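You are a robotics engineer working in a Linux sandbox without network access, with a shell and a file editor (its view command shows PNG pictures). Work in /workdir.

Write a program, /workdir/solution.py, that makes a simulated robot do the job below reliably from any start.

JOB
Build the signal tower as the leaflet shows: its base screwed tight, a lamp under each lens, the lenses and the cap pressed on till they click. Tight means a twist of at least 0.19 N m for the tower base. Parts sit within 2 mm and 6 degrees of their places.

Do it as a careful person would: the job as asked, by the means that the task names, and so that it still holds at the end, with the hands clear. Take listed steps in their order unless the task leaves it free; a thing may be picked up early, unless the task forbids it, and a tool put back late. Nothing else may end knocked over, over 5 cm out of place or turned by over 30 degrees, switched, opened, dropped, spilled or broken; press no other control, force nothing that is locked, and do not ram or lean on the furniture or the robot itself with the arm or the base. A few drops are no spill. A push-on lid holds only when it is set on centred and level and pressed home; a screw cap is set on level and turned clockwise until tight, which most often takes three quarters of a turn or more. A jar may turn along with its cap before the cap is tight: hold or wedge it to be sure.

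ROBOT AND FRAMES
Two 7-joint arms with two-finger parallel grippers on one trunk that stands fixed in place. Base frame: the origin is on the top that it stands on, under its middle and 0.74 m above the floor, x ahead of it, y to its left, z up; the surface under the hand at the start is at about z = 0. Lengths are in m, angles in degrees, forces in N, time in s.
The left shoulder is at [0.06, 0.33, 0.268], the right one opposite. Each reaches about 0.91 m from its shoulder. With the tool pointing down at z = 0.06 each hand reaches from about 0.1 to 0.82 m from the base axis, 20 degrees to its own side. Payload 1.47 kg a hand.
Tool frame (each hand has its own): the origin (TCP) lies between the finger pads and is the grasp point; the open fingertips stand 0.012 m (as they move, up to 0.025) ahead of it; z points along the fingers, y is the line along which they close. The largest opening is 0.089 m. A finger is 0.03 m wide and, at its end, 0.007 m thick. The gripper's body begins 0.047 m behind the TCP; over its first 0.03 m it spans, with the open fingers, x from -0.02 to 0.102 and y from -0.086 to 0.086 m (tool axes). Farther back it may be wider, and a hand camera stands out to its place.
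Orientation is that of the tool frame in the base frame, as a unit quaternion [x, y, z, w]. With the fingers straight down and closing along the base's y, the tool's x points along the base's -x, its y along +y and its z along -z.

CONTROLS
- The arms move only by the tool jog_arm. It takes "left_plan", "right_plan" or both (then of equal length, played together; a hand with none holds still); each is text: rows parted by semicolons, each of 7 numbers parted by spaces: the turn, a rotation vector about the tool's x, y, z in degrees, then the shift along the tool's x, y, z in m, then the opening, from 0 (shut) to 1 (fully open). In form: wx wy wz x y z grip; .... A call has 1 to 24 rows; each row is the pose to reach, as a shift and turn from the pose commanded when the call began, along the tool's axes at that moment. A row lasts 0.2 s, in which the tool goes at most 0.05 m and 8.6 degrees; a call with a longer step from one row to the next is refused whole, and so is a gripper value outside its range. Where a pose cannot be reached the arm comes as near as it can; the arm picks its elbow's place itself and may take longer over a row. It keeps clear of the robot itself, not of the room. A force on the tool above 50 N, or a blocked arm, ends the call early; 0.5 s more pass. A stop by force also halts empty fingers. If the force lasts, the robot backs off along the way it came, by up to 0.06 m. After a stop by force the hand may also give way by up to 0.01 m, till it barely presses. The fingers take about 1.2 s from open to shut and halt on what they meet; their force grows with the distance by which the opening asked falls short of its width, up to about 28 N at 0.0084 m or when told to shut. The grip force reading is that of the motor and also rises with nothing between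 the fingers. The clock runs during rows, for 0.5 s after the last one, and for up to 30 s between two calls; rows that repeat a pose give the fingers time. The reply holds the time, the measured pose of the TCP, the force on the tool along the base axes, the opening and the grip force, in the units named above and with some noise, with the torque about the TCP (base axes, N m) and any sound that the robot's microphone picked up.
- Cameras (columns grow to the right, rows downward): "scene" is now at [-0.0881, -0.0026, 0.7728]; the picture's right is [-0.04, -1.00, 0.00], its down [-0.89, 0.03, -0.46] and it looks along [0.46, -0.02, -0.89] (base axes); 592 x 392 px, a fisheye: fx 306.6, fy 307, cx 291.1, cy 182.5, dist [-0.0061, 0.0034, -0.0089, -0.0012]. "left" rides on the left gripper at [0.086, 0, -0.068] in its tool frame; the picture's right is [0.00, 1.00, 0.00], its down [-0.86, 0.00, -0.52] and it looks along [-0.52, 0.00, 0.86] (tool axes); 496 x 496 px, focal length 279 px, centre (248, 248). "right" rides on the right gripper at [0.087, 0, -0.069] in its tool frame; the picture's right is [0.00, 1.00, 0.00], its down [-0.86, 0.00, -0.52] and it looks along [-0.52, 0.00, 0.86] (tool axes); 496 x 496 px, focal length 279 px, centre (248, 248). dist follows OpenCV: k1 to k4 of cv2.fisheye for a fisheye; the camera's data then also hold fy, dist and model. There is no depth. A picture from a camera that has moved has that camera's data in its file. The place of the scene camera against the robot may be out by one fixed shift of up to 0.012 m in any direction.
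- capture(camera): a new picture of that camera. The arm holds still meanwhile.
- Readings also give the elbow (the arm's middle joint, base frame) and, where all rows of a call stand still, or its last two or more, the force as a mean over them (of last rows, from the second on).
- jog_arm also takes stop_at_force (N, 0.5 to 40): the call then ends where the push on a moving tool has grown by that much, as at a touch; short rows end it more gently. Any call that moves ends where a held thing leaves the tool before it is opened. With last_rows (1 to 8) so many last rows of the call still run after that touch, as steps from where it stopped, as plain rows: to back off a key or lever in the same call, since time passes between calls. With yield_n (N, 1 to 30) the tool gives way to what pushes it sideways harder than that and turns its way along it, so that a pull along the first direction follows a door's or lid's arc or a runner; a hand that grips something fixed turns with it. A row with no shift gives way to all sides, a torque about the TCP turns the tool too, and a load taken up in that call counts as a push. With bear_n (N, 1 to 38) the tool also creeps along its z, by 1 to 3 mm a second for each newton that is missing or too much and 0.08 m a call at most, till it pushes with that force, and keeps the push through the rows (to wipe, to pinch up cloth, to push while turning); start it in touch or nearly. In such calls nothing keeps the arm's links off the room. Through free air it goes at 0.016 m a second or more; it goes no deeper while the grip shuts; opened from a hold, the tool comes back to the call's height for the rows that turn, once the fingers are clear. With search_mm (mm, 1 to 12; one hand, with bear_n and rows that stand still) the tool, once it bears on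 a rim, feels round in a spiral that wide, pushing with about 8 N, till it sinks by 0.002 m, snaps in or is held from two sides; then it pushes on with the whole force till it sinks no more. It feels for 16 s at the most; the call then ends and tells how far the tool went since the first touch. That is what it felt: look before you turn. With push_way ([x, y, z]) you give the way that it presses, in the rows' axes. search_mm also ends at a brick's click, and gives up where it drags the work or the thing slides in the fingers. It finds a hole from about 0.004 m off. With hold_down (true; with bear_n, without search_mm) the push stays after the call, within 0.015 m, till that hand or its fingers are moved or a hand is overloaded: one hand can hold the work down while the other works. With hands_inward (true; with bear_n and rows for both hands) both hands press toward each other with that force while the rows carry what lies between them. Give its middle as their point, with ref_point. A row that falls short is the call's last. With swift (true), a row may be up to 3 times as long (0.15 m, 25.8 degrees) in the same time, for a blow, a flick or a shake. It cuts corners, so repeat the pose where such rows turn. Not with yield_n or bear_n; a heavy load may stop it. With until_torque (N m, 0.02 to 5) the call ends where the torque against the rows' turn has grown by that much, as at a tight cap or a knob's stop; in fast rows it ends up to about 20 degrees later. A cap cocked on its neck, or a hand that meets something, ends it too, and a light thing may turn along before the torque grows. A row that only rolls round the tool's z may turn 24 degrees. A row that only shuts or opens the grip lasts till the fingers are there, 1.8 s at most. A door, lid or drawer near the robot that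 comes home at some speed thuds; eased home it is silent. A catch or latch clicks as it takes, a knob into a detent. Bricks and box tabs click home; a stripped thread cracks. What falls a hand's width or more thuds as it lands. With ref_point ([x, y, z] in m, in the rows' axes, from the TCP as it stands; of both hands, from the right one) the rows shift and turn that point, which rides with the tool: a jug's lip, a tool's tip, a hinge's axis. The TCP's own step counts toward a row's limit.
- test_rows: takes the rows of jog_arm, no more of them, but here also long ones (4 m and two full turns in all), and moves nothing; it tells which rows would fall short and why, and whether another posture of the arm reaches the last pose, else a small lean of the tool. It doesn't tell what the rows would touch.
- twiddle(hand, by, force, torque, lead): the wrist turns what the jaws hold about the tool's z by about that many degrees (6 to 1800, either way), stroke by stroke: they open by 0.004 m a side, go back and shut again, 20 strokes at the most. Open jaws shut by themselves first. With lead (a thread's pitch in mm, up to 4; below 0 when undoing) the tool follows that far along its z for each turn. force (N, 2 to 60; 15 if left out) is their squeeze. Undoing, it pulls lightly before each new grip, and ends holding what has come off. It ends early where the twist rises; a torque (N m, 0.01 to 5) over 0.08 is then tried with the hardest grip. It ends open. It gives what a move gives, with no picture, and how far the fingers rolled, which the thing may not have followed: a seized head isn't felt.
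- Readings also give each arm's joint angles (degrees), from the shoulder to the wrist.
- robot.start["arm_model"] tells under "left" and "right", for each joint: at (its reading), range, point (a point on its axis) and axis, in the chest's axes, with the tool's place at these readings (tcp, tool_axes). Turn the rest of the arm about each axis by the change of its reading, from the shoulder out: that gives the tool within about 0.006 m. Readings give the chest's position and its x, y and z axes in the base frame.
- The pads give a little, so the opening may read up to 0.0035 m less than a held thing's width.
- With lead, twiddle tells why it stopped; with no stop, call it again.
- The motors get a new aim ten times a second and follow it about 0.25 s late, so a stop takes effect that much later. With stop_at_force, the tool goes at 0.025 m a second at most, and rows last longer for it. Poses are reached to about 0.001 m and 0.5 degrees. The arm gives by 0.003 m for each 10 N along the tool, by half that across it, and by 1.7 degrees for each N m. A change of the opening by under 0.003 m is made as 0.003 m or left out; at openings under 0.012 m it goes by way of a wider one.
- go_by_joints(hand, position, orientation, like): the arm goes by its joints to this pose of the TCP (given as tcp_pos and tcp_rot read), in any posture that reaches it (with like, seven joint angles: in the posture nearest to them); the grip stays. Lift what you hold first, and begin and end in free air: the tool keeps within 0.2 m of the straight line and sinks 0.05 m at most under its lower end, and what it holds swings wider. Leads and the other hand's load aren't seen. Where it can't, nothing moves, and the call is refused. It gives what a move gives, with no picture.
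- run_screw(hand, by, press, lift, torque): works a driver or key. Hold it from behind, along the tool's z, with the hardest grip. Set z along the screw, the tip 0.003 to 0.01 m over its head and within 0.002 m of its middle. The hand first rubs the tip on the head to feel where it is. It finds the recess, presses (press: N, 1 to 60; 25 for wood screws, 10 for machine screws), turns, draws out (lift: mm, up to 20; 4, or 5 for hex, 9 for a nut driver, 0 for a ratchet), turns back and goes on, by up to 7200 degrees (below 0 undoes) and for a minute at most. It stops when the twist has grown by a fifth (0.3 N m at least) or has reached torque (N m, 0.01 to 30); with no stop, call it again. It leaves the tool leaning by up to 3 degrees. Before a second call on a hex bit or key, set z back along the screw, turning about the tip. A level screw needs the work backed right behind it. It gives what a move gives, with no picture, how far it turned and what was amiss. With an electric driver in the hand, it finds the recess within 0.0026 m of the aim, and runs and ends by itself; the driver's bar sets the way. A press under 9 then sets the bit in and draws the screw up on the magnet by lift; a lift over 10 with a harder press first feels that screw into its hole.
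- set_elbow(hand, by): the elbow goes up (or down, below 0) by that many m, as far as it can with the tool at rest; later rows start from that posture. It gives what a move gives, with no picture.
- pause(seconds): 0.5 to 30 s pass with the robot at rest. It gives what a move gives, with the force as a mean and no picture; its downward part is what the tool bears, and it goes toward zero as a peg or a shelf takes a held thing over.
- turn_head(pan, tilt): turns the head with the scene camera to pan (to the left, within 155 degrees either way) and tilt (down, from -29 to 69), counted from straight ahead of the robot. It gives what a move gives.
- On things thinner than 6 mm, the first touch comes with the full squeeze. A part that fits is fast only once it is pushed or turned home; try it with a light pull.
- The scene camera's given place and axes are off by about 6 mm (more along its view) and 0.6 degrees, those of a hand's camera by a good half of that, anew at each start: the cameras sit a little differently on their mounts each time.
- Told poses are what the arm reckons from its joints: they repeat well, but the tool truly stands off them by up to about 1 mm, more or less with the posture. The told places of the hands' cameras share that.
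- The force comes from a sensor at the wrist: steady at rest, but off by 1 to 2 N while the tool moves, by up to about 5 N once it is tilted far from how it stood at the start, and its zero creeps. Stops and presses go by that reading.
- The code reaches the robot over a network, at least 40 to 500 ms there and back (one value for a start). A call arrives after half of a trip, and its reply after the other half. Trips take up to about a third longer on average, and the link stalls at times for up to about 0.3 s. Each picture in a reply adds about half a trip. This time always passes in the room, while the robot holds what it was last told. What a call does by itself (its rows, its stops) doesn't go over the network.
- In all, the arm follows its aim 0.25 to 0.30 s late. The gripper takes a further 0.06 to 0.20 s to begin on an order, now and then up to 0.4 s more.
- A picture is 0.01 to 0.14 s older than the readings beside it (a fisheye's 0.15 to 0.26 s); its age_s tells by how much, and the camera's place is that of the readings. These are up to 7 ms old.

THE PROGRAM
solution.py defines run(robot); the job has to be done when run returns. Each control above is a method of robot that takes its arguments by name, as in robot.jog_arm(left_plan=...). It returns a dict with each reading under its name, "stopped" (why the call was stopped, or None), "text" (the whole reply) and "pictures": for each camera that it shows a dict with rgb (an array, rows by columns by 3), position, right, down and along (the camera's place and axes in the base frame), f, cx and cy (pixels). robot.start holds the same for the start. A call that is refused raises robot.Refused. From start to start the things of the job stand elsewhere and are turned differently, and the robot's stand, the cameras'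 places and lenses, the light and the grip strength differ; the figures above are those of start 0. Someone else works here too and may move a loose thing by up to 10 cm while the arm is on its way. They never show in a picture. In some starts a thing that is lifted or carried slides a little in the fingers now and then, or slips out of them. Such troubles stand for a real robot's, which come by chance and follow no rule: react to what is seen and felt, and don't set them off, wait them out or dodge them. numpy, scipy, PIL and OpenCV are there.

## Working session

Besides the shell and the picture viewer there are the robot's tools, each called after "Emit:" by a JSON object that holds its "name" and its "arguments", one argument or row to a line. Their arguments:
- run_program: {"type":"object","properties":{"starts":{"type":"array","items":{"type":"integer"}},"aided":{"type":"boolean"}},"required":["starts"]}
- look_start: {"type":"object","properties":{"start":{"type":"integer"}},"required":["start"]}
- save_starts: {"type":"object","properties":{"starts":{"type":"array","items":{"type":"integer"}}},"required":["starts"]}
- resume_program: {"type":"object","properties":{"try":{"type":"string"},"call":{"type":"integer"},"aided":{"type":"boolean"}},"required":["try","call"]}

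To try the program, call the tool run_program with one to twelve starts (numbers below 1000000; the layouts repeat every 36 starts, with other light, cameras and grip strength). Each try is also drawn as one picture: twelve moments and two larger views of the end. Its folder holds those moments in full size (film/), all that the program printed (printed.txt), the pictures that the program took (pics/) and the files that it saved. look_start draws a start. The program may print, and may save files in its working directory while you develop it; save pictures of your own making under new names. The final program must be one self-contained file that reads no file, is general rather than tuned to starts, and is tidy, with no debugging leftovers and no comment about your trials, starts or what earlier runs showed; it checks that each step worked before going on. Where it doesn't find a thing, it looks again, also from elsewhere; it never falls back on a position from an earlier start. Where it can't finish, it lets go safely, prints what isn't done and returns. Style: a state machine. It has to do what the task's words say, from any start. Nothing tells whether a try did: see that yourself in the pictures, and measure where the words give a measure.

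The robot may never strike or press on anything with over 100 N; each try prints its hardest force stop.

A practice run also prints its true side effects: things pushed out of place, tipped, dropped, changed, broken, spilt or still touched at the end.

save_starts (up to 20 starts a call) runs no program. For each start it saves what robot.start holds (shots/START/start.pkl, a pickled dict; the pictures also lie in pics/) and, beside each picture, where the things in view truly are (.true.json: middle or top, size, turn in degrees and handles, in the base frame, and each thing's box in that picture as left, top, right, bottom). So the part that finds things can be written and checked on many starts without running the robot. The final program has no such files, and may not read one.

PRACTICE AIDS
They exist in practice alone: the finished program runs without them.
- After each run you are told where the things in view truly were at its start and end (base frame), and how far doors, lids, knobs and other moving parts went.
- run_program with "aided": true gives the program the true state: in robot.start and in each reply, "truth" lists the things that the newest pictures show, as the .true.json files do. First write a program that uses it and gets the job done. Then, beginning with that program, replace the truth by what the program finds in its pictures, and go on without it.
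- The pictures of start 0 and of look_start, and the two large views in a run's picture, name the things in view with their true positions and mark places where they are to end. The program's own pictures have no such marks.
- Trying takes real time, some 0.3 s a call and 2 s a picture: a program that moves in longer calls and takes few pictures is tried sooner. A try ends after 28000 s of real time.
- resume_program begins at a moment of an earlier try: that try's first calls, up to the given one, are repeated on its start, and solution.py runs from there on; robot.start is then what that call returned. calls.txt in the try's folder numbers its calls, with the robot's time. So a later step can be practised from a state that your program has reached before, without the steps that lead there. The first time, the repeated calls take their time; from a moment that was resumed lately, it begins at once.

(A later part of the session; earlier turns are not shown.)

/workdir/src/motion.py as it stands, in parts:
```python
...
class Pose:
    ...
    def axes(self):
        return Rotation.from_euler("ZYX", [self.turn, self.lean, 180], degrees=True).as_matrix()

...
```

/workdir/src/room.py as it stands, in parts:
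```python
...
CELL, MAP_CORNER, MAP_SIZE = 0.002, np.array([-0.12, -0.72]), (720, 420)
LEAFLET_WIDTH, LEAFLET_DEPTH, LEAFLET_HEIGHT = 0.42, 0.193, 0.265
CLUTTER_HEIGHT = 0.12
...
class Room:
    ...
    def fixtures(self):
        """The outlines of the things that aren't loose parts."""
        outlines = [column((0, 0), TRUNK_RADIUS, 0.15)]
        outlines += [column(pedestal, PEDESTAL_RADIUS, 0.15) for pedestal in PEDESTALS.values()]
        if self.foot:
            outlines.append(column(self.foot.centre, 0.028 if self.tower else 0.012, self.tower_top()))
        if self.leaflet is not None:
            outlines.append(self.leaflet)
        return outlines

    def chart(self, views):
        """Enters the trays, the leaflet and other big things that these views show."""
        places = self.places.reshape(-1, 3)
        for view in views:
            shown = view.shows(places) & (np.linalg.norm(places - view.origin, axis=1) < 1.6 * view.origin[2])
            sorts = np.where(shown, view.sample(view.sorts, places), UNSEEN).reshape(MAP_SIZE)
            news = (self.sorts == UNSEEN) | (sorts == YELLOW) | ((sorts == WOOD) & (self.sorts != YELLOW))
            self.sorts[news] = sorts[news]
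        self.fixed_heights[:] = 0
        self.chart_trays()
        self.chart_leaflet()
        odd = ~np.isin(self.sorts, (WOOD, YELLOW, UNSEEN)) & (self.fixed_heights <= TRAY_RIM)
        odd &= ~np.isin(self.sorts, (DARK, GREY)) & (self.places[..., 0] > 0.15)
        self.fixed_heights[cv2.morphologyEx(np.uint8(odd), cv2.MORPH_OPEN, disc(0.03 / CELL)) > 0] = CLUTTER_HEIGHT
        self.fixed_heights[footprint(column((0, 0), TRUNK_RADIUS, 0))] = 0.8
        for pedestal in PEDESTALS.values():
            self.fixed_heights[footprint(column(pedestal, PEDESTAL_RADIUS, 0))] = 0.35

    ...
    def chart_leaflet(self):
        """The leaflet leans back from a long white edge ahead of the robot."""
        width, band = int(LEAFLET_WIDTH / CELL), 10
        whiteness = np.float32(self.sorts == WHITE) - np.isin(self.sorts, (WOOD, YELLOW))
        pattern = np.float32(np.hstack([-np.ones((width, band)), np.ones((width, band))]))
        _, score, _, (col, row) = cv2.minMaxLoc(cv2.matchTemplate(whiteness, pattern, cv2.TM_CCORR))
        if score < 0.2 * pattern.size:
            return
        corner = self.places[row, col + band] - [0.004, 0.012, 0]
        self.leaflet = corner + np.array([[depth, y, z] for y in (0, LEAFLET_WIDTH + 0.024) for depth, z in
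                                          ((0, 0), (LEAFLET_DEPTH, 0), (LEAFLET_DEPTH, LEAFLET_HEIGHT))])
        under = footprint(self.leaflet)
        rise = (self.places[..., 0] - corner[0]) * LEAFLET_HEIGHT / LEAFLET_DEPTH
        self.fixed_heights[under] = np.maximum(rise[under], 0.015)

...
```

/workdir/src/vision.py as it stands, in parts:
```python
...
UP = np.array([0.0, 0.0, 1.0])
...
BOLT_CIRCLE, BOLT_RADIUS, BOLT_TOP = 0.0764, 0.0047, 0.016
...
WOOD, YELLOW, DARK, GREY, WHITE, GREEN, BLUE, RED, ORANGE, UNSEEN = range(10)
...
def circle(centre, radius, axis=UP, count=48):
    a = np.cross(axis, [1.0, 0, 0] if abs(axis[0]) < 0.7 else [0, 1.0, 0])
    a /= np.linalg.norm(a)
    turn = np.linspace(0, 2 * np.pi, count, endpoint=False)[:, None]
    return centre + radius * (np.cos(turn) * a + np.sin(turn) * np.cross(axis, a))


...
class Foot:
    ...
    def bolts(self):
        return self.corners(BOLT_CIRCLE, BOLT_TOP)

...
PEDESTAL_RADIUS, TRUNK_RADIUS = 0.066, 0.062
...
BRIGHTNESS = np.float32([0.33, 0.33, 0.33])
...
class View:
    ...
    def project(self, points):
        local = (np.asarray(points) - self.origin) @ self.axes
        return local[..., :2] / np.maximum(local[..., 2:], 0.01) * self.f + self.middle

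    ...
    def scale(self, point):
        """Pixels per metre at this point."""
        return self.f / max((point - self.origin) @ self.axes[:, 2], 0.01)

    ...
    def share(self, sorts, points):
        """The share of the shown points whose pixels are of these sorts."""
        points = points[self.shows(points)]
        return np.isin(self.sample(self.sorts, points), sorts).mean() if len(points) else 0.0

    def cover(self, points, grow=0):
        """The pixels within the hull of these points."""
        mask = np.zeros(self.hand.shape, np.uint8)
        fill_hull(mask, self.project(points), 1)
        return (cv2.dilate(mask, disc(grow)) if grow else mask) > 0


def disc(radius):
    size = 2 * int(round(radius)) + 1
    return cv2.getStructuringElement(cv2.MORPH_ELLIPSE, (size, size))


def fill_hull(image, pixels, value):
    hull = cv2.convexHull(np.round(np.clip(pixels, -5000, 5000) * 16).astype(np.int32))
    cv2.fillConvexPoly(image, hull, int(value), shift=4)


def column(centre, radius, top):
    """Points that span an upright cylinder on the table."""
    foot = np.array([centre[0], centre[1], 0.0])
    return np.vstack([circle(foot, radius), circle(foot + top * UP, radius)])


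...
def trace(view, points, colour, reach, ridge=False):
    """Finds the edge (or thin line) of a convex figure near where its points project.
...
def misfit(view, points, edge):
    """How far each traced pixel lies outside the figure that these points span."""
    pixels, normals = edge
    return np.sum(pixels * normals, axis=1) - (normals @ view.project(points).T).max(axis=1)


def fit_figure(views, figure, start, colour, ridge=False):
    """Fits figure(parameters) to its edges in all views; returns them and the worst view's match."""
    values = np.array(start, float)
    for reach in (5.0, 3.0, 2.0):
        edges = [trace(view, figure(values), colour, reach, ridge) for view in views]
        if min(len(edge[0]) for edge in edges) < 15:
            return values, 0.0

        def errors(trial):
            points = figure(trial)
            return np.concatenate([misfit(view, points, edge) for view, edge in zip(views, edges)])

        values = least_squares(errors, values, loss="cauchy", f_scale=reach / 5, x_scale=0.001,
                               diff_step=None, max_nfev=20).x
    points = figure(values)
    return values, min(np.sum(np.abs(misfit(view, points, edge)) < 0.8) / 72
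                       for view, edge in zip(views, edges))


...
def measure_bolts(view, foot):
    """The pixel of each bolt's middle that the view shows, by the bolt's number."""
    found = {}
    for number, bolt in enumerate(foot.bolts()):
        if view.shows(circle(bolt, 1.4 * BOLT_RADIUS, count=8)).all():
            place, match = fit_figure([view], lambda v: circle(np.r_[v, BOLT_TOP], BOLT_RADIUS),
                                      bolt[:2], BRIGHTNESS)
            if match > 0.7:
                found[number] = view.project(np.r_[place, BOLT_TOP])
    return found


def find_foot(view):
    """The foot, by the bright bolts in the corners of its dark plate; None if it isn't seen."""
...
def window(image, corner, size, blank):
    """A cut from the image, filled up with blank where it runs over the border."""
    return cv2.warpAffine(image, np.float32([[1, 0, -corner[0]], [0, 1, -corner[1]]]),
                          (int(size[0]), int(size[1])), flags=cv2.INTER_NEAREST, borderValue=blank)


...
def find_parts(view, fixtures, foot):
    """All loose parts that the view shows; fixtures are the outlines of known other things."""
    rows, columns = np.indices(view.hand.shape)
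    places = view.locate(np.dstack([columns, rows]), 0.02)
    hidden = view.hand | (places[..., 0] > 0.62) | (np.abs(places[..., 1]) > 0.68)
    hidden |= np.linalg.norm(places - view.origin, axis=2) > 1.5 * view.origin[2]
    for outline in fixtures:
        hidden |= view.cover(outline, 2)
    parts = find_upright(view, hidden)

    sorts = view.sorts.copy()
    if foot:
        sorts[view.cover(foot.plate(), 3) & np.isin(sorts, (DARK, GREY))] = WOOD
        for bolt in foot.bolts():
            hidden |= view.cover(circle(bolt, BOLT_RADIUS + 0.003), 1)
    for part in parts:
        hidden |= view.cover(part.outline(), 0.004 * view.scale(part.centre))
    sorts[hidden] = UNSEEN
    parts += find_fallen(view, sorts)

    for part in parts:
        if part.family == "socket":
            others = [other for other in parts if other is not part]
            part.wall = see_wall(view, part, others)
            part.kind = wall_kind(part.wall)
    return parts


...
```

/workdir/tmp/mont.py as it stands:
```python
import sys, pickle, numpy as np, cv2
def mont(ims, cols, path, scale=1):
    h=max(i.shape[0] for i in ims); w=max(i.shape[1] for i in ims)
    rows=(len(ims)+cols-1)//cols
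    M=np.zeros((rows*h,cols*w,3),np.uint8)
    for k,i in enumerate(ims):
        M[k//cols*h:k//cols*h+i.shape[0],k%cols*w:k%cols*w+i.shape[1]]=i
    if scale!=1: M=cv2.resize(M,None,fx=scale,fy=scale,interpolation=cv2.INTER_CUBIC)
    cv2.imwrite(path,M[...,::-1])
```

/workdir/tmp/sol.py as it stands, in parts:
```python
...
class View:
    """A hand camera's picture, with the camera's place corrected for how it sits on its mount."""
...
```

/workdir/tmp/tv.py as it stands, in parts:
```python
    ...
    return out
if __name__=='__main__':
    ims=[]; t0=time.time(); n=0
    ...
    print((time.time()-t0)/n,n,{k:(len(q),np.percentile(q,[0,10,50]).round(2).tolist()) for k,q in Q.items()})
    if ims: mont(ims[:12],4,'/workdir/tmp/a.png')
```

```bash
        hand.travel(pose.shifted(0.018 * UP), clearance)
        hand.feel(pose.shifted(-0.012 * UP), 3)
        part = hand.pose.carries(load)
        self.let_go()
        self.room.parts.append(part.moved(part.centre, part.axis * [1, 1, 0] if part.lying else part.axis.round()))
        return State.CHOOSE

    def carry(self):
        """Brings the part beside the tower's top and finds where it has to go."""
        hand, room = self.hand, self.room
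        for _ in range(3):
            goal = room.on_tower(room.tower + [self.wanted])
            target = room.foot.centre + room.tower_top() * UP
            around, everything = Clearance(room.heights(tower=False)), Clearance(room.heights())
            points = hand_points(hand.gap, hand.gap + FINGER_ROOM)
            plans = []
            for turn in range(-180, 180, 10):
                seat = Pose(target, turn, self.grasp.lean).with_point(hand.load.centre, goal.centre)
                cost = hand.strain(seat) + around.cost(seat.to_base(points)) + abs(wrap(turn - hand.pose.turn)) / 60
                for distance in SIGHT_DISTANCES[:3]:
                    sight = (sighting(seat, target, distance) if room.tower
                             else seat.with_point([0.05, 0, distance - 0.04], target))
                    plans.append((cost + 25 * distance + 0.7 * hand.strain(sight)
                                  + everything.cost(sight.to_base(hand.points())), seat, sight))
            _, seat, sight = min(plans, key=lambda plan: plan[0])
            hand.travel(sight, everything)
            view = hand.look()
            foot = find_foot(view)
            if room.tower:
                top = spot(view, room.on_tower(room.tower), 0.02)
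                axis = top and top.centre * [1, 1, 0]
            else:
                axis = foot and foot.centre
            if axis is not None and apart(axis, target) < 0.02:
                room.foot = Foot(axis, (foot or room.foot).turn)
                self.seat_pose = seat.shifted(axis - target * [1, 1, 0])
                return State.SEAT
            room.foot = foot or find_foot(self.overlook(room.foot.centre)) or room.foot
        raise Trouble("the tower's top doesn't look as it should")

    def seat(self):
        """Lowers the part on to its place, and tries round about where it meets a rim."""
        hand, lamp = self.hand, self.wanted == "lamp"
        rest = self.seat_pose.shifted((BASE_LOOSE - BASE_SEAT if self.wanted == "base" else 0) * UP)
        rim = SOCKET_DEPTH if lamp else SPIGOT
        bottom = rest.carries(hand.load).at(0)[2]
        hand.move(rest.shifted(max(self.room.tower_top() + 0.012 - bottom, hand.pose.point[2] - rest.point[2]) * UP))
        for offset in search_pattern(0.0014 if lamp else 0.002, 3):
            pose = rest.shifted(Pose(offset, rest.turn).to_base(offset) - offset)
            hand.move(pose.shifted((rim + 0.004) * UP))
            hand.settle(pose.shifted((rim + 0.004) * UP))
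            hand.feel(pose.shifted(-0.006 * UP), 4)
            if not hand.has_load():
                raise Trouble(f"the {self.wanted} slipped out")
            if hand.pose.point[2] - rest.point[2] < 0.55 * rim:
                self.let_go()
                return {"base": State.SCREW, "lamp": State.INSPECT}.get(self.wanted, State.PRESS)
            hand.move(hand.pose.shifted(0.004 * UP))
        raise Trouble(f"the {self.wanted} doesn't go on")

    def screw(self):
        hand, shape = self.hand, SHAPES["base"]
        width = 2 * shape.radius
        pose = self.over_tower(BASE_LOOSE + shape.height - 0.031, width)
        hand.move(replace(pose, point=np.r_[pose.point[:2], max(hand.pose.point[2], pose.point[2] + 0.045)]))
        if hand.feel(pose, 5):
            raise Trouble("the fingers met something over the base")
        for _ in range(4):
            hand.settle(replace(hand.pose, point=np.r_[pose.point[:2], hand.pose.point[2]], lean=0))
            if hand.call("twiddle", hand=hand.side, by=720, force=25, torque=0.15, lead=1000 * THREAD_PITCH)["stopped"]:
                break
        hand.opening = width + FINGER_ROOM
        pose = replace(pose, point=pose.point - (BASE_LOOSE - BASE_SEAT) * UP)
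        for _ in range(6):
            hand.follow(line(hand.unwound(hand.pose), hand.unwound(pose)))
            hand.settle(pose)
            hand.set_opening(0.0)
            slack = hand.reading("wrist_torque")[2]
            here = hand.pose
            stopped = hand.jog(line(here, replace(here, turn=here.turn - 59), turn=3),
                               bear_n=12, until_torque=TIGHT_TORQUE)
            twist = hand.reading("wrist_torque")[2] - slack
            hand.set_opening(width + FINGER_ROOM)
            if stopped and abs(twist) > 0.22:
                hand.move(hand.pose.shifted(0.045 * UP))
                return State.INSPECT
        raise Trouble("the base doesn't come tight")

    def press(self):
        """Presses on the part's top with the fingertips till it clicks, giving way sideways."""
        hand, gap = self.hand, 0.020
        goal = self.room.on_tower(self.room.tower + [self.wanted])
        pose = self.over_tower(goal.top[2], gap)
        hand.opening = gap
        hand.move(pose.shifted(0.022 * UP))
        hand.set_opening(gap)
        hand.settle(pose.shifted(0.008 * UP))
        zero = hand.reading("ft_force")
        hand.feel(pose.shifted(-0.004 * UP), 4)
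        clicked = False
        for _ in range(14):
            force = hand.reading("ft_force") - zero
            if clicked or force[2] > CLICK_FORCE:
                break
            hand.jog([hand.pose.shifted(np.r_[0.00015 * force[:2], -0.0014])] * 3)
            clicked = "snap" in hand.readings["text"]
        hand.move(pose.shifted(0.025 * UP))
        if not clicked:
            raise Trouble(f"the {self.wanted} didn't click")
        return State.INSPECT

    def inspect(self):
        """Looks from aslant whether the part sits at its place and height."""
        hand, room = self.hand, self.room
        goal = room.on_tower(room.tower + [self.wanted])
        hand.opening = 0.075
        hand.move(replace(hand.pose, point=goal.top + 0.055 * UP))
        found = spot(hand.look(), goal, 0.02)
        self.found = found and found.centre - goal.centre
        if not found or apart(found.centre, goal.centre) > 0.0025:
            raise Trouble(f"the {self.wanted} doesn't sit on the tower")
        room.tower.append(self.wanted)
        self.attempts = 0
        return State.CHOOSE

    def recover(self):
        return State.FINISH

    def finish(self):
        hand = self.hand
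        if hand.load is None:
            self.travel(hand.parking)
        return State.END


def run(robot):
    Job(robot).run()
E
cat > src/dev.py <<'E'


# ======================================================================= development harness
import pickle, time, traceback
np.set_printoptions(suppress=True, precision=1, linewidth=220)
LOG = open("log.txt", "w", buffering=1)
def log(*a): print(*a, file=LOG)
_KN = {'plug-in lamp':'lamp','tower cap':'cap','tower base':'base','green lens':'green','blue lens':'blue','red lens':'red','orange lens':'orange','weighted tower foot':'foot'}
class Spy:
    def __init__(s, robot):
        s.robot, s.n, s.job, s.Refused, s.start, s.state = robot, 0, None, robot.Refused, robot.start, ""
    def __getattr__(s, name):
        def call(**k):
            s.n += 1
            try: r = getattr(s.robot, name)(**k)
            except s.robot.Refused as e:
                log(f" #{s.n} {name} REFUSED {e}"); raise
            h = s.job.hand; side = k.get("hand") or k.get("camera") or ("left" if "left_plan" in k else "right")
            if name == "capture":
                h = [x for x in s.job.hands if x.side == side][0]
                load = h.load and (h.load.kind, h.load.centre, h.load.axis)
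                p = dict(r["pictures"][side]); ok, p["rgb"] = cv2.imencode(".png", p["rgb"])
                pickle.dump(dict(pic=p, truth=r.get("truth"), side=side, mount=h.mount, gap=h.gap, load=load, state=s.state, tower=list(s.job.room.tower),
                                 pos=h.reading("tcp_pos"), rot=h.reading("tcp_rot")), open(f"v{s.n:04d}.pkl", "wb"))
                extra = ""
                for t in r.get("truth") or []:
                    if t["name"] in _KN:
                        c = np.array(t["centre"])
                        if h.load is not None and _KN[t["name"]] == h.load.kind and np.linalg.norm(c - h.pose.to_base(h.load.centre)) < 0.02:
                            extra += f" HELD true-believed {((c - h.pose.point) @ h.pose.axes - h.load.centre) * 1000} tilt {t['tilt']}"
                        elif s.job.room.foot and apart(c, s.job.room.foot.centre) < 0.03:
                            extra += f" {_KN[t['name']]}{np.round(c * 1000).astype(int).tolist()}" + (f"T{t['tilt']}" if t['tilt'] else "") + (f"y{t['yaw']:.0f}" if 'foot' in t['name'] else "")
                log(f" #{s.n} look {side}{extra}")
            else:
                text = [x[:300] for x in r["text"].split("\n") if x.strip() and not x.startswith(("left_", "right_", "chest", "head", "time_s", "left joints", "right joints"))]
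                opts = {a: b for a, b in k.items() if "plan" not in a and a not in ("hand", "like", "orientation", "position")}
                rows = k.get(side + "_plan", "").count(";") + 1
                if side + "_tcp_pos" in r:
                    ax = Rotation.from_quat(r[side + "_tcp_rot"]).as_matrix()
                    log(f" #{s.n} t{r['time_s']:.0f} {name[:3]} {side[0]} r{rows} {opts or ''} p{np.array(r[side + '_tcp_pos']) * 1000} y{wrap(azimuth(ax[:, 1]) + 90):.0f} l{-np.degrees(np.arcsin(ax[2, 0])):.0f} F{np.array(r[side + '_ft_force'])} Tz{r[side + '_wrist_torque'][2]:.2f} g{r[side + '_finger_gap'] * 1000:.1f}",
                        np.round(r[side + "_joint angles"]).astype(int).tolist() if rows > 6 or name != "jog_arm" else "", text or "")
                else: log(f" #{s.n} {name}", {a: b for a, b in r.items()})
            return r
        return call
class DevJob(Job):
    def step(s, state):
        s.spy.state = state.name
        log(f"== {state.name} {s.wanted if len(s.room.tower) < 10 else ''} #{s.spy.n}")
        t = time.process_time()
        try: nxt = Job.step(s, state)
        except Trouble as e:
            log("!! TROUBLE", e); print(f"#{s.spy.n} {state.name} {len(s.room.tower)}: {str(e)[:150]}"); raise
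        if state.name in ("SURVEY", "SEARCH") or (state.name == "APPROACH" and nxt.name != "GRIP"):
            log("   parts", [(p.kind, np.round(p.centre * 1000).astype(int).tolist(), "U" if p.upright else f"L{azimuth(p.axis):.0f}" if p.lying else "I", round(float(p.quality), 2)) for p in s.room.parts])
        if state.name == "SURVEY":
            cv2.imwrite("map.png", np.uint8(np.clip(np.sqrt(s.room.heights() / 0.2), 0, 1) * 255).T[::-1, ::-1]); cv2.imwrite("map_sorts.png", (s.room.sorts * 28).T[::-1, ::-1])
        if state.name == "CALIBRATE": log("   mounts", [np.r_[h.mount[:3] * 1000, np.degrees(h.mount[3:]) * 10] for h in s.hands])
        if state.name == "APPROACH": log("   part", s.part.kind, s.part.centre * 1000, s.part.axis, "->", nxt.name)
        if state.name == "CARRY": log("   axis", s.room.foot.centre * 1000)
        if state.name == "INSPECT": log("   off", getattr(s, "found", None) is not None and s.found * 1000)
        if time.process_time() - t > 3: log("   cpu", round(time.process_time() - t, 1))
        return nxt
def run(robot):
    spy = Spy(robot); job = spy.job = DevJob(spy); job.spy = spy
    try: job.run()
    except Exception: traceback.print_exc(); log(traceback.format_exc())
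    print("calls", spy.n, "time", job.hand.readings["time_s"])
E
cat > build.sh <<'E'
#!/bin/bash
# build.sh [dev]  -> solution.py
cd /workdir
cat src/vision.py src/room.py src/motion.py src/job.py > tmp/sol.py
cp tmp/sol.py solution.py
if [ "$1" = dev ]; then cat src/dev.py >> solution.py; fi
python3 -c "import ast;ast.parse(open('solution.py').read())" && wc -l solution.py
E
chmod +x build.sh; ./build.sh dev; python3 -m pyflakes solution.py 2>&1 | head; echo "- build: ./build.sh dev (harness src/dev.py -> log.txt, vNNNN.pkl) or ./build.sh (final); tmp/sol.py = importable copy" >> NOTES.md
```

```text
1501 solution.py
python3.13: No module named pyflakes
```

Emit:
{"name": "run_program", "arguments": {
  "starts": [0],
  "aided": true
}}

```text
start 0: the program ran to its end; ended at 135 s after 56 calls; force stops 0; side effects: none; picture: runs/013_start0/film.png
truly, at the start (base frame, m): weighted tower foot middle [0.337, -0.044, 0.017], turned -162.0 degrees; plug-in lamp middle [0.237, 0.108, 0.02], turned -90.0 degrees; plug-in lamp middle [0.279, 0.094, 0.02], turned -110.0 degrees; plug-in lamp middle [0.421, 0.224, 0.02], turned 151.0 degrees; plug-in lamp middle [0.293, 0.216, 0.02], turned 57.0 degrees; tower base middle [0.233, 0.191, 0.024], turned -155.0 degrees; green lens middle [0.414, -0.286, 0.022], turned 57.0 degrees; blue lens middle [0.25, -0.229, 0.026], turned 90.0 degrees; orange lens middle [0.321, -0.251, 0.026], turned 10.0 degrees; red lens middle [0.25, -0.311, 0.026], turned 90.0 degrees; tower cap middle [0.344, 0.105, 0.016], turned -103.0 degrees; signal tower leaflet middle [0.564, -0.045, 0.133], turned -90.0 degrees; box of wood screws middle [0.733, 0.076, 0.17], turned -91.0 degrees; lamp tray middle [0.321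, 0.15, 0.007], turned -90.0 degrees; lens tray middle [0.291, -0.27, 0.006], turned -90.0 degrees; box of terminals middle [0.748, -0.219, 0.215], turned -90.0 degrees
truly, at the end (base frame, m): weighted tower foot middle [0.337, -0.044, 0.017], turned -162.0 degrees; plug-in lamp middle [0.237, 0.108, 0.02], turned -90.0 degrees; plug-in lamp middle [0.279, 0.094, 0.02], turned -110.0 degrees; plug-in lamp middle [0.421, 0.224, 0.02], turned 151.0 degrees; plug-in lamp middle [0.293, 0.216, 0.02], turned 57.0 degrees; tower base middle [0.233, 0.191, 0.024], turned -155.0 degrees; green lens middle [0.414, -0.286, 0.022], turned 57.0 degrees; blue lens middle [0.25, -0.229, 0.026], turned 90.0 degrees; orange lens middle [0.321, -0.251, 0.026], turned 10.0 degrees; red lens middle [0.25, -0.311, 0.026], turned 90.0 degrees; tower cap middle [0.344, 0.105, 0.016], turned -103.0 degrees; orange work t-shirt middle [0.273, 0.469, 0.04], its own corners (two of the hem, then the upper outer ends) [[0.151, 0.472, 0.002], [0.282, 0.481, 0.002], [0.175, 0.356, 0.009], [0.187, 0.533, 0.001]], the middle of its top edge [0.388, 0.443, 0.005], 14% lying open; lens tray middle [0.291, -0.27, 0.006], turned -90.0 degrees; lamp tray middle [0.321, 0.15, 0.007], turned -90.0 degrees
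#54 CALIBRATE 0: the views of the foot don't agree
Not done: base, lamp, green, lamp, blue, lamp, orange, lamp, red, cap (the views of the foot don't agree).
calls 56 time 134.3
```

```bash
cd /workdir && cut -c1-230 runs/013_start0/log.txt | head -60; cat > tmp/lv.py <<'E'
import sys,pickle,glob; sys.path.insert(0,'/workdir/tmp')
from sol import *
from mont import mont
np.set_printoptions(suppress=True,precision=2,linewidth=220)
def lv(fn,mount=None):
    d=pickle.load(open(fn,'rb')); p=dict(d['pic']); p['rgb']=cv2.imdecode(p['rgb'],1)
    v=View(p,d['mount'] if mount is None else mount,d['gap'],d['load'] is not None); v.d=d; v.fn=fn; return v
def rv(run,n,mount=None): return lv(glob.glob(f'/workdir/runs/{run}/v{n:04d}.pkl')[0],mount)
def show(vs,cols=4,scale=1):
    ims=[]
    for v in vs:
        im=v if isinstance(v,np.ndarray) else cv2.putText(np.array(v.picture['rgb']),v.fn.split('runs/')[1][:-4]+' '+v.d['state'],(5,15),0,0.5,(0,255,255),1)
        ims.append(im)
    mont(ims,min(cols,len(ims)),'/workdir/tmp/a.png',scale)
if __name__=='__main__':
    show([rv(sys.argv[1],int(n)) for n in sys.argv[2:]])
E
ls runs/013_start0/ | tr '\n' ' '
```

```text
== PREPARE base #0
 #1 t2 jog r r4  p[ 380.4 -183.7  360.2] y-180 l0 F[ 0.1 -0.1 -0.1] Tz0.00 g88.8  
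 #2 t6 go_ r r1  p[ 300.1 -400.1  339.5] y-0 l-0 F[-0.1 -0.1  0.1] Tz0.01 g88.8 [22, -51, -23, 135, -17, 94, 7] 
 #3 t7 jog l r4  p[379.7 103.2 359.9] y-180 l0 F[ 0.3 -0.8  0. ] Tz0.00 g88.8  
 #4 t11 go_ l r1  p[299.9 399.9 340.1] y-0 l0 F[ 0.  -0.4  0.3] Tz0.01 g88.8 [23, -50, -23, 134, -17, 94, 6] 
== SURVEY base #4
 #5 t14 jog l r8  p[209.5 366.3 305.2] y15 l-8 F[ 0.  -0.3 -0.2] Tz0.00 g88.8 [12, -79, -9, 153, -13, 98, 22] 
 #6 look left
 #7 t17 jog l r10  p[366.7 340.7 305.5] y0 l-8 F[-0.2 -0.3 -0.2] Tz0.02 g88.8 [24, -44, -18, 141, -15, 74, 13] 
 #8 look left
 #9 t21 jog l r11  p[374.1 156.4 306.1] y-30 l-8 F[ 0.  -0.1  0.3] Tz0.01 g88.8 [41, -31, -10, 134, -6, 68, 4] 
 #10 look left
 #11 t25 jog l r10  p[212.5 157.  305.5] y-45 l-8 F[-0.1  0.2  0. ] Tz0.00 g88.8 [50, -59, 0, 149, -1, 81, 5] 
 #12 look left
 #13 t29 jog l r13  p[300.2 400.2 340.1] y-0 l0 F[ 0.  -0.2 -0.1] Tz0.01 g88.8 [26, -52, -24, 134, -19, 95, 8] 
 #14 t31 jog r r8  p[ 208.5 -366.7  306. ] y-15 l-8 F[-0.1  0.   0.1] Tz0.02 g88.8 [12, -78, -10, 153, -13, 98, 22] 
 #15 look right
 #16 t35 jog r r10  p[ 367.  -339.9  306. ] y-0 l-8 F[ 0.  -0.1  0.1] Tz0.02 g88.8 [24, -44, -18, 141, -15, 74, 13] 
 #17 look right
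 #18 t39 jog r r11  p[ 373.3 -156.   305.6] y30 l-8 F[-0.2 -0.1  0.1] Tz0.01 g88.8 [41, -31, -10, 134, -6, 68, 4] 
 #19 look right
 #20 t42 jog r r10  p[ 212.5 -157.7  305.4] y45 l-8 F[ 0.  -0.3  0.2] Tz0.01 g88.8 [49, -58, 0, 149, 0, 82, 4] 
 #21 look right
   parts [('base', [231, 190, 24], 'U', 0.96), ('lamp', [290, 215, 20], 'U', 0.97), ('lamp', [413, 223, 20], 'U', 0.96), ('lamp', [-93, 323, 9], 'L92', 1.37), ('cap', [343, 106, 14], 'U', 0.97), ('lamp', [279, 94, 20], 'U', 0.98),
   cpu 8.3
== CALIBRATE base #21
 #22 t53 jog r r11  p[322.7 -59.  188.3] y46 l-0 F[-0.1 -0.3  0.4] Tz0.01 g88.8 [49, -15, -3, 139, -1, 56, 0] 
 #23 look right foot[337, -44, 17]y-162
 #24 t57 jog r r14  p[301.2 -24.8 128. ] y-29 l-0 F[-0.1 -0.2  0.2] Tz0.01 g88.8 [42, -7, 9, 142, 2, 45, 80] 
 #25 look right foot[337, -44, 17]y-162
 #26 t62 jog r r14  p[300.5 -78.8 118.2] y46 l-0 F[-0.1 -0.2  0.2] Tz0.01 g88.8 [46, -13, 0, 151, 0, 42, 0] 
 #27 look right foot[337, -44, 17]y-162
 #28 t66 jog r r14  p[346.  -61.7 147.5] y121 l-0 F[-0.3 -0.3  0.3] Tz0.01 g88.8 [55, -8, -11, 140, -2, 48, -76] 
 #29 look right foot[337, -44, 17]y-162
 #30 t73 jog r r20  p[ 300.2 -399.5  341.7] y0 l0 F[0.  0.1 0.5] Tz0.01 g88.8 [9, -47, -15, 135, -11, 92, -1] 
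 #31 t78 jog l r20  p[326.9 -27.8 188.6] y-53 l0 F[ 0.1 -0.2 -0.1] Tz0.00 g88.8 [56, -2, -3, 126, 0, 56, 0] 
 #32 look left foot[337, -44, 17]y-162
 #33 t82 jog l r14  p[359.  -11.6 128.4] y-129 l0 F[-0.1  0.  -0.1] Tz0.00 g88.8 [52, 5, -3, 129, 0, 46, -80] 
 #34 look left foot[337, -44, 17]y-162
 #35 t86 jog l r14  p[303.9  -1.5 117.8] y-54 l0 F[ 0.1 -0.3  0. ] Tz0.00 g88.8 [54, -1, 0, 138, 0, 43, 0] 
 #36 look left foot[337, -44, 17]y-162
 #37 t91 jog l r14  p[315.3 -49.8 148.3] y21 l0 F[ 0.  -0.1 -0.1] Tz0.01 g88.8 [54, 3, 2, 127, 0, 49, 78] 
 #38 look left foot[337, -44, 17]y-162
 #39 t96 jog l r14  p[323.4 -28.4 188.1] y-54 l-0 F[-0.1  0.  -0.1] Tz0.00 g88.8 [51, -2, 3, 126, 0, 56, 0] 
 #40 look left foot[337, -44, 17]y-162
 #41 t100 jog l r14  p[358.3 -11.8 127.5] y-129 l-0 F[-0.1 -0.1  0.1] Tz0.00 g88.8 [46, 5, 3, 129, 0, 46, -80] 
 #42 look left foot[337, -44, 17]y-162
 #43 t105 jog l r14  p[303.4  -2.  118.1] y-54 l-0 F[-0.1 -0.5  0. ] Tz-0.01 g88.8 [49, -2, 5, 138, 0, 43, 0] 
 #44 look left foot[337, -44, 17]y-162
 #45 t109 jog l r14  p[314.9 -49.7 147.7] y21 l0 F[-0.4 -0.1 -0.2] Tz-0.01 g88.8 [49, 4, 7, 126, -1, 50, 78] 
 #46 look left foot[337, -44, 17]y-162
 #47 t114 jog l r14  p[323.7 -28.3 188.3] y-53 l-0 F[ 0.  -0.5 -0.3] Tz0.00 g88.8 [46, -2, 7, 126, 1, 56, 0] 
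 #48 look left foot[337, -44, 17]y-162
 #49 t118 jog l r14  p[357.8 -11.6 127.8] y-129 l0 F[-0.1  0.1  0.1] Tz0.00 g88.8 [42, 5, 7, 129, -1, 47, -79] 
 #50 look left foot[337, -44, 17]y-162
 #51 t123 jog l r14  p[303.8  -2.3 118. ] y-54 l-0 F[-0.2 -0.5  0.2] Tz0.00 g88.8 [44, -2, 9, 139, 0, 43, 0] 
 #52 look left foot[337, -44, 17]y-162
 #53 t127 jog l r14  p[314.1 -49.4 147.5] y22 l0 F[ 0.1 -0.5  0.2] Tz-0.01 g88.8 [45, 3, 11, 127, -1, 50, 78] 
 #54 look left foot[337, -44, 17]y-162
!! TROUBLE the views of the foot don't agree
calls.txt film film.png log.txt map.png map_sorts.png pics printed.txt solution.py v0006.pkl v0008.pkl v0010.pkl v0012.pkl v0015.pkl v0017.pkl v0019.pkl v0021.pkl v0023.pkl v0025.pkl v0027.pkl v0029.pkl v0032.pkl v0034.pkl v0036.pkl v0038.pkl v0040.pkl v0042.pkl v0044.pkl v0046.pkl v0048.pkl v0050.pkl v0052.pkl v0054.pkl 
```

```bash
cd /workdir/tmp && cat > t.py <<'E'
from lv import *
vs=[rv('013_start0',n) for n in (32,34,36,38)]
ims=[]
for v in vs:
    f=find_foot(v); print(f and (f.centre*1000,f.turn,list(measure_bolts(v,f))))
show(vs+[cv2.imread('../runs/013_start0/map.png'),cv2.imread('../runs/013_start0/map_sorts.png')],3)
E
python3 t.py
```

```text
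(array([333.57, -42.5 ,   0.  ]), np.float64(107.47905226666654), [0, 2, 3])
None
None
(array([335.37, -44.67,   0.  ]), np.float64(-72.43709074217304), [2, 3])
```

View /workdir/tmp/a.png

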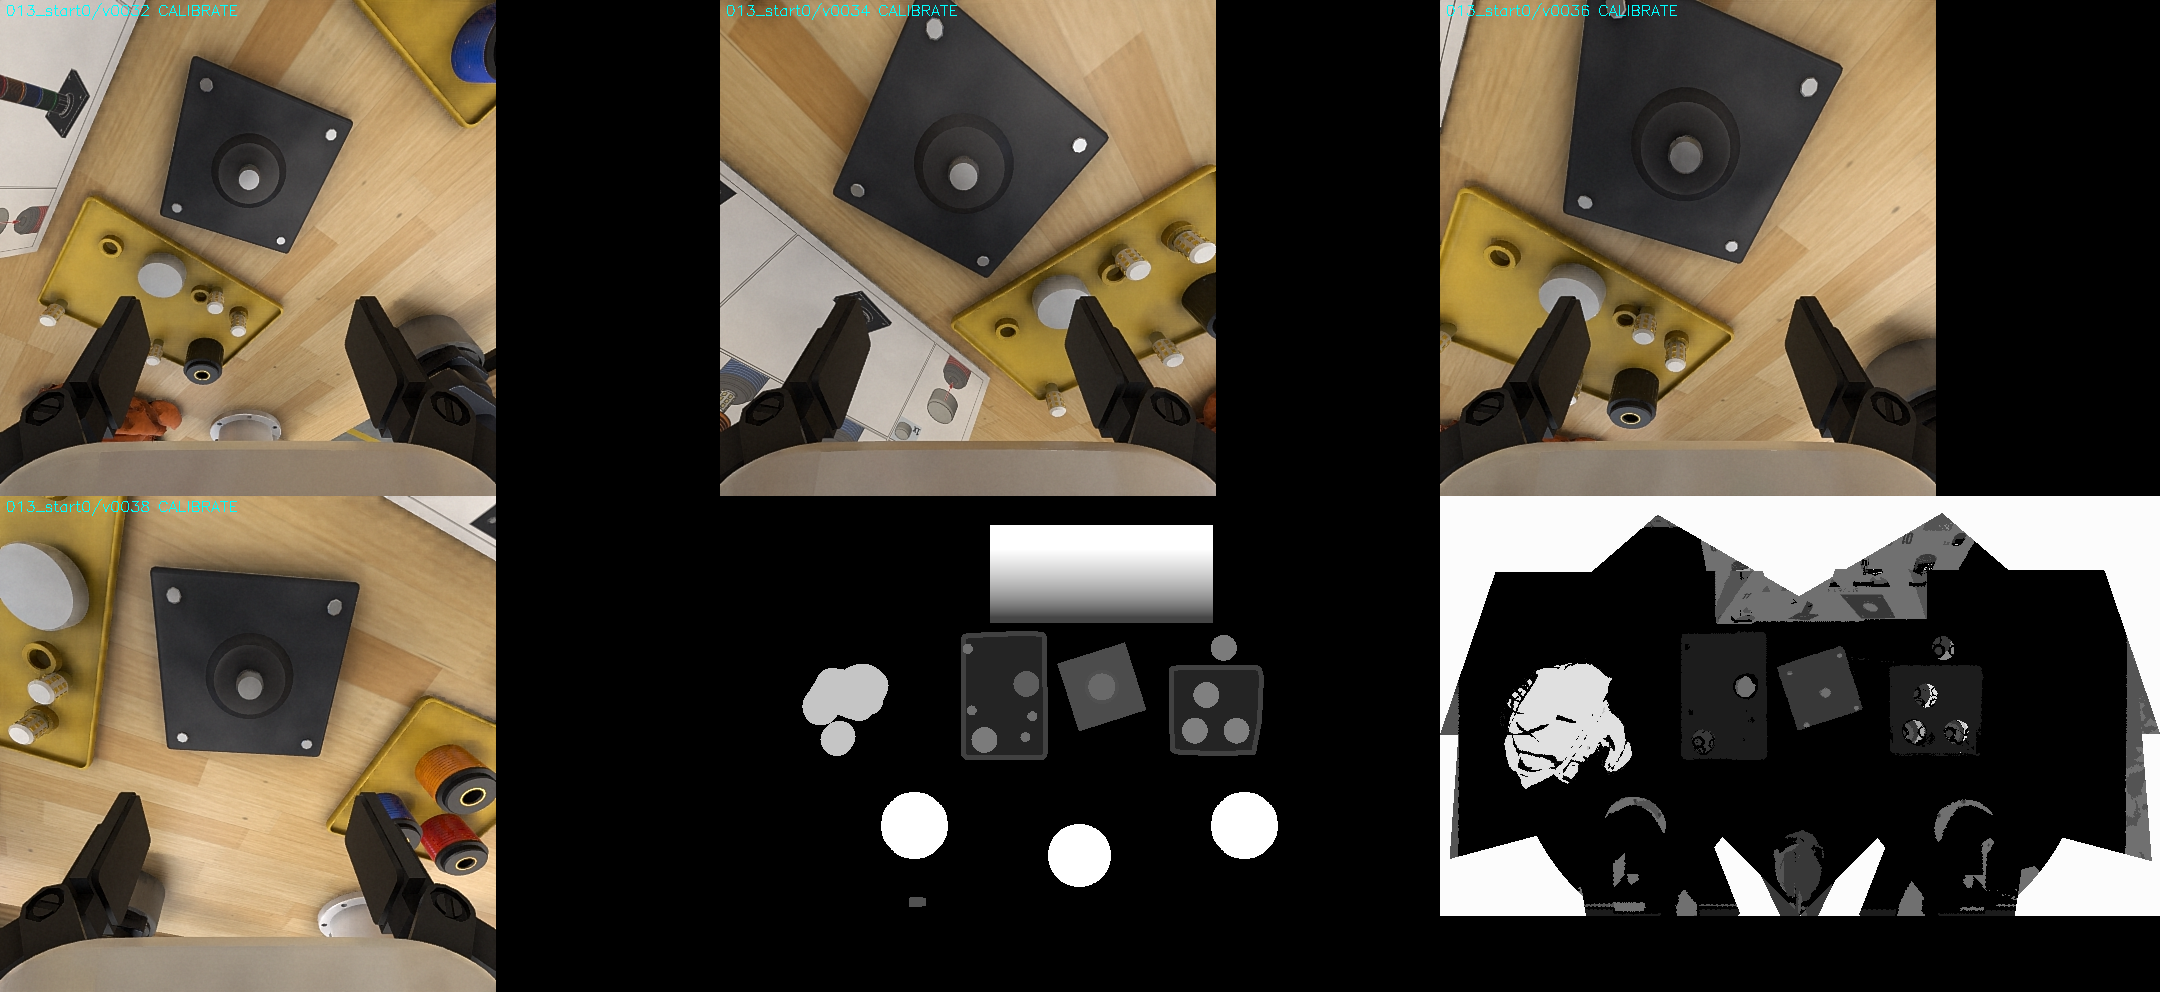

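```bash
cd /workdir && python3 - <<'E'
s=open('src/vision.py').read()
s=s.replace('''    return values, min(np.sum(np.abs(misfit(view, points, edge)) < 0.8) / 72
                       for view, edge in zip(views, edges))''','''    return values, min(np.sum(np.abs(misfit(view, points, edge)) < 0.5 + 0.0003 * view.scale(points[0])) / 72
                       for view, edge in zip(views, edges))''')
s=s.replace("if match > 0.7:","if match > 0.6:")
s=s.replace('''        mask = np.zeros(self.hand.shape, np.uint8)
        fill_hull(mask, self.project(points), 1)
        return (cv2''','''        mask = np.zeros(self.hand.shape, np.uint8)
        points = points[(points - self.origin) @ self.axes[:, 2] > 0.015]
        if len(points):
            fill_hull(mask, self.project(points), 1)
        return (cv2''')
s=s.replace("return np.vstack([circle(foot, radius), circle(foot + top * UP, radius)])","return np.vstack([circle(foot + z * UP, radius) for z in np.linspace(0, top, 6)])")
s=s.replace("hidden = view.hand | (places[..., 0] > 0.62) | (np.abs(places[..., 1]) > 0.68)","hidden = view.hand | (np.abs(places[..., 0] - 0.30) > 0.32) | (np.abs(places[..., 1]) > 0.68)")
open('src/vision.py','w').write(s)
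s=open('src/room.py').read()
s=s.replace('''        outlines = [column((0, 0), TRUNK_RADIUS, 0.15)]
        outlines += [column(pedestal, PEDESTAL_RADIUS, 0.15)''','''        outlines = [column((0, 0), TRUNK_RADIUS, 0.25)]
        outlines += [column(pedestal, PEDESTAL_RADIUS, 0.25)''')
s=s.replace('''        self.leaflet = corner + np.array([[depth, y, z] for y in (0, LEAFLET_WIDTH + 0.024) for depth, z in
                                          ((0, 0), (LEAFLET_DEPTH, 0), (LEAFLET_DEPTH, LEAFLET_HEIGHT))])
''','''        self.leaflet = corner + np.array([[t * LEAFLET_DEPTH, y, t * top] for t in np.linspace(0, 1, 8)
                                          for y in np.linspace(0, LEAFLET_WIDTH + 0.024, 12)
                                          for top in (0, LEAFLET_HEIGHT)])
''')
s=s.replace('''        self.fixed_heights[cv2.morphologyEx(np.uint8(odd), cv2.MORPH_OPEN, disc(0.03 / CELL)) > 0] = CLUTTER_HEIGHT
''','''        odd = cv2.morphologyEx(np.uint8(odd), cv2.MORPH_CLOSE, disc(0.006 / CELL))
        self.fixed_heights[cv2.morphologyEx(odd, cv2.MORPH_OPEN, disc(0.035 / CELL)) > 0] = CLUTTER_HEIGHT
''')
open('src/room.py','w').write(s)
E
./build.sh dev; cd tmp; python3 t.py
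```

```text
1505 solution.py
(array([333.57, -42.5 ,   0.  ]), np.float64(107.47905226666654), [0, 1, 2, 3])
None
None
(array([335.37, -44.67,   0.  ]), np.float64(-72.43709074217304), [2, 3])
```

Emit:
{"name": "run_program", "arguments": {
  "starts": [0],
  "aided": true
}}

```text
start 0: the program ran to its end; ended at 134 s after 56 calls; force stops 0; side effects: none; picture: runs/014_start0/film.png
truly, at the start (base frame, m): weighted tower foot middle [0.337, -0.044, 0.017], turned -162.0 degrees; plug-in lamp middle [0.237, 0.108, 0.02], turned -90.0 degrees; plug-in lamp middle [0.279, 0.094, 0.02], turned -110.0 degrees; plug-in lamp middle [0.421, 0.224, 0.02], turned 151.0 degrees; plug-in lamp middle [0.293, 0.216, 0.02], turned 57.0 degrees; tower base middle [0.233, 0.191, 0.024], turned -155.0 degrees; green lens middle [0.414, -0.286, 0.022], turned 57.0 degrees; blue lens middle [0.25, -0.229, 0.026], turned 90.0 degrees; orange lens middle [0.321, -0.251, 0.026], turned 10.0 degrees; red lens middle [0.25, -0.311, 0.026], turned 90.0 degrees; tower cap middle [0.344, 0.105, 0.016], turned -103.0 degrees; signal tower leaflet middle [0.564, -0.045, 0.133], turned -90.0 degrees; box of wood screws middle [0.733, 0.076, 0.17], turned -91.0 degrees; lamp tray middle [0.321, 0.15, 0.007], turned -90.0 degrees; lens tray middle [0.291, -0.27, 0.006], turned -90.0 degrees; box of terminals middle [0.748, -0.219, 0.215], turned -90.0 degrees
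truly, at the end (base frame, m): weighted tower foot middle [0.337, -0.044, 0.017], turned -162.0 degrees; plug-in lamp middle [0.237, 0.108, 0.02], turned -90.0 degrees; plug-in lamp middle [0.279, 0.094, 0.02], turned -110.0 degrees; plug-in lamp middle [0.421, 0.224, 0.02], turned 151.0 degrees; plug-in lamp middle [0.293, 0.216, 0.02], turned 57.0 degrees; tower base middle [0.233, 0.191, 0.024], turned -155.0 degrees; green lens middle [0.414, -0.286, 0.022], turned 57.0 degrees; blue lens middle [0.25, -0.229, 0.026], turned 90.0 degrees; orange lens middle [0.321, -0.251, 0.026], turned 10.0 degrees; red lens middle [0.25, -0.311, 0.026], turned 90.0 degrees; tower cap middle [0.344, 0.105, 0.016], turned -103.0 degrees; orange work t-shirt middle [0.273, 0.469, 0.04], its own corners (two of the hem, then the upper outer ends) [[0.151, 0.472, 0.002], [0.282, 0.481, 0.002], [0.175, 0.356, 0.009], [0.187, 0.533, 0.001]], the middle of its top edge [0.388, 0.443, 0.005], 14% lying open; lens tray middle [0.291, -0.27, 0.006], turned -90.0 degrees; lamp tray middle [0.321, 0.15, 0.007], turned -90.0 degrees
#54 CALIBRATE 0: the views of the foot don't agree
Not done: base, lamp, green, lamp, blue, lamp, orange, lamp, red, cap (the views of the foot don't agree).
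calls 56 time 134.0
```

```bash
cd /workdir/tmp && cat > t.py <<'E'
from lv import *
ims=[]
for n in (34,36,38):
    v=rv('013_start0',n); f=Foot(np.array([.335,-.0435,0]),107.5)
    for b in f.bolts():
        pl,m=fit_figure([v],lambda x:circle(np.r_[x,BOLT_TOP],BOLT_RADIUS),b[:2],BRIGHTNESS)
        print(n,(pl-b[:2])*1000,m,v.share((DARK,GREY),circle(np.r_[pl,BOLT_TOP],2.2*BOLT_RADIUS,count=16)))
        u=np.round(v.project(np.r_[pl,BOLT_TOP])).astype(int)
        im=cv2.resize(window(np.array(v.picture['rgb']),u-20,(40,40),0),None,fx=6,fy=6,interpolation=cv2.INTER_NEAREST)
        e=trace(v,circle(np.r_[pl,BOLT_TOP],BOLT_RADIUS),BRIGHTNESS,2)[0]
        for p in e: cv2.circle(im,tuple(np.round((p-u+20.5)*6).astype(int)),1,(255,0,0))
        cv2.polylines(im,[np.round((v.project(circle(np.r_[pl,BOLT_TOP],BOLT_RADIUS))-u+20.5)*6).astype(np.int32)],True,(0,255,0))
        ims.append(im)
show(ims,6)
E
python3 t.py
```

```text
34 [-1.02 -0.26] 0.3333333333333333 0.4375
34 [0.6  1.96] 0.4027777777777778 1.0
34 [-0.28  2.53] 1.0 1.0
34 [ 1.29 -2.78] 1.0 1.0
36 [ 2.25 -0.31] 0.6666666666666666 1.0
36 [-0.93 -1.36] 0.5138888888888888 0.5
36 [0. 0.] 0.0 1.0
36 [-2.48 -2.17] 1.0 1.0
38 [ 1.33 -3.1 ] 0.7083333333333334 1.0
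38 [0.1  1.07] 0.9027777777777778 1.0
38 [-3.87 -0.07] 1.0 1.0
38 [-0.18 -1.12] 0.2916666666666667 1.0
```

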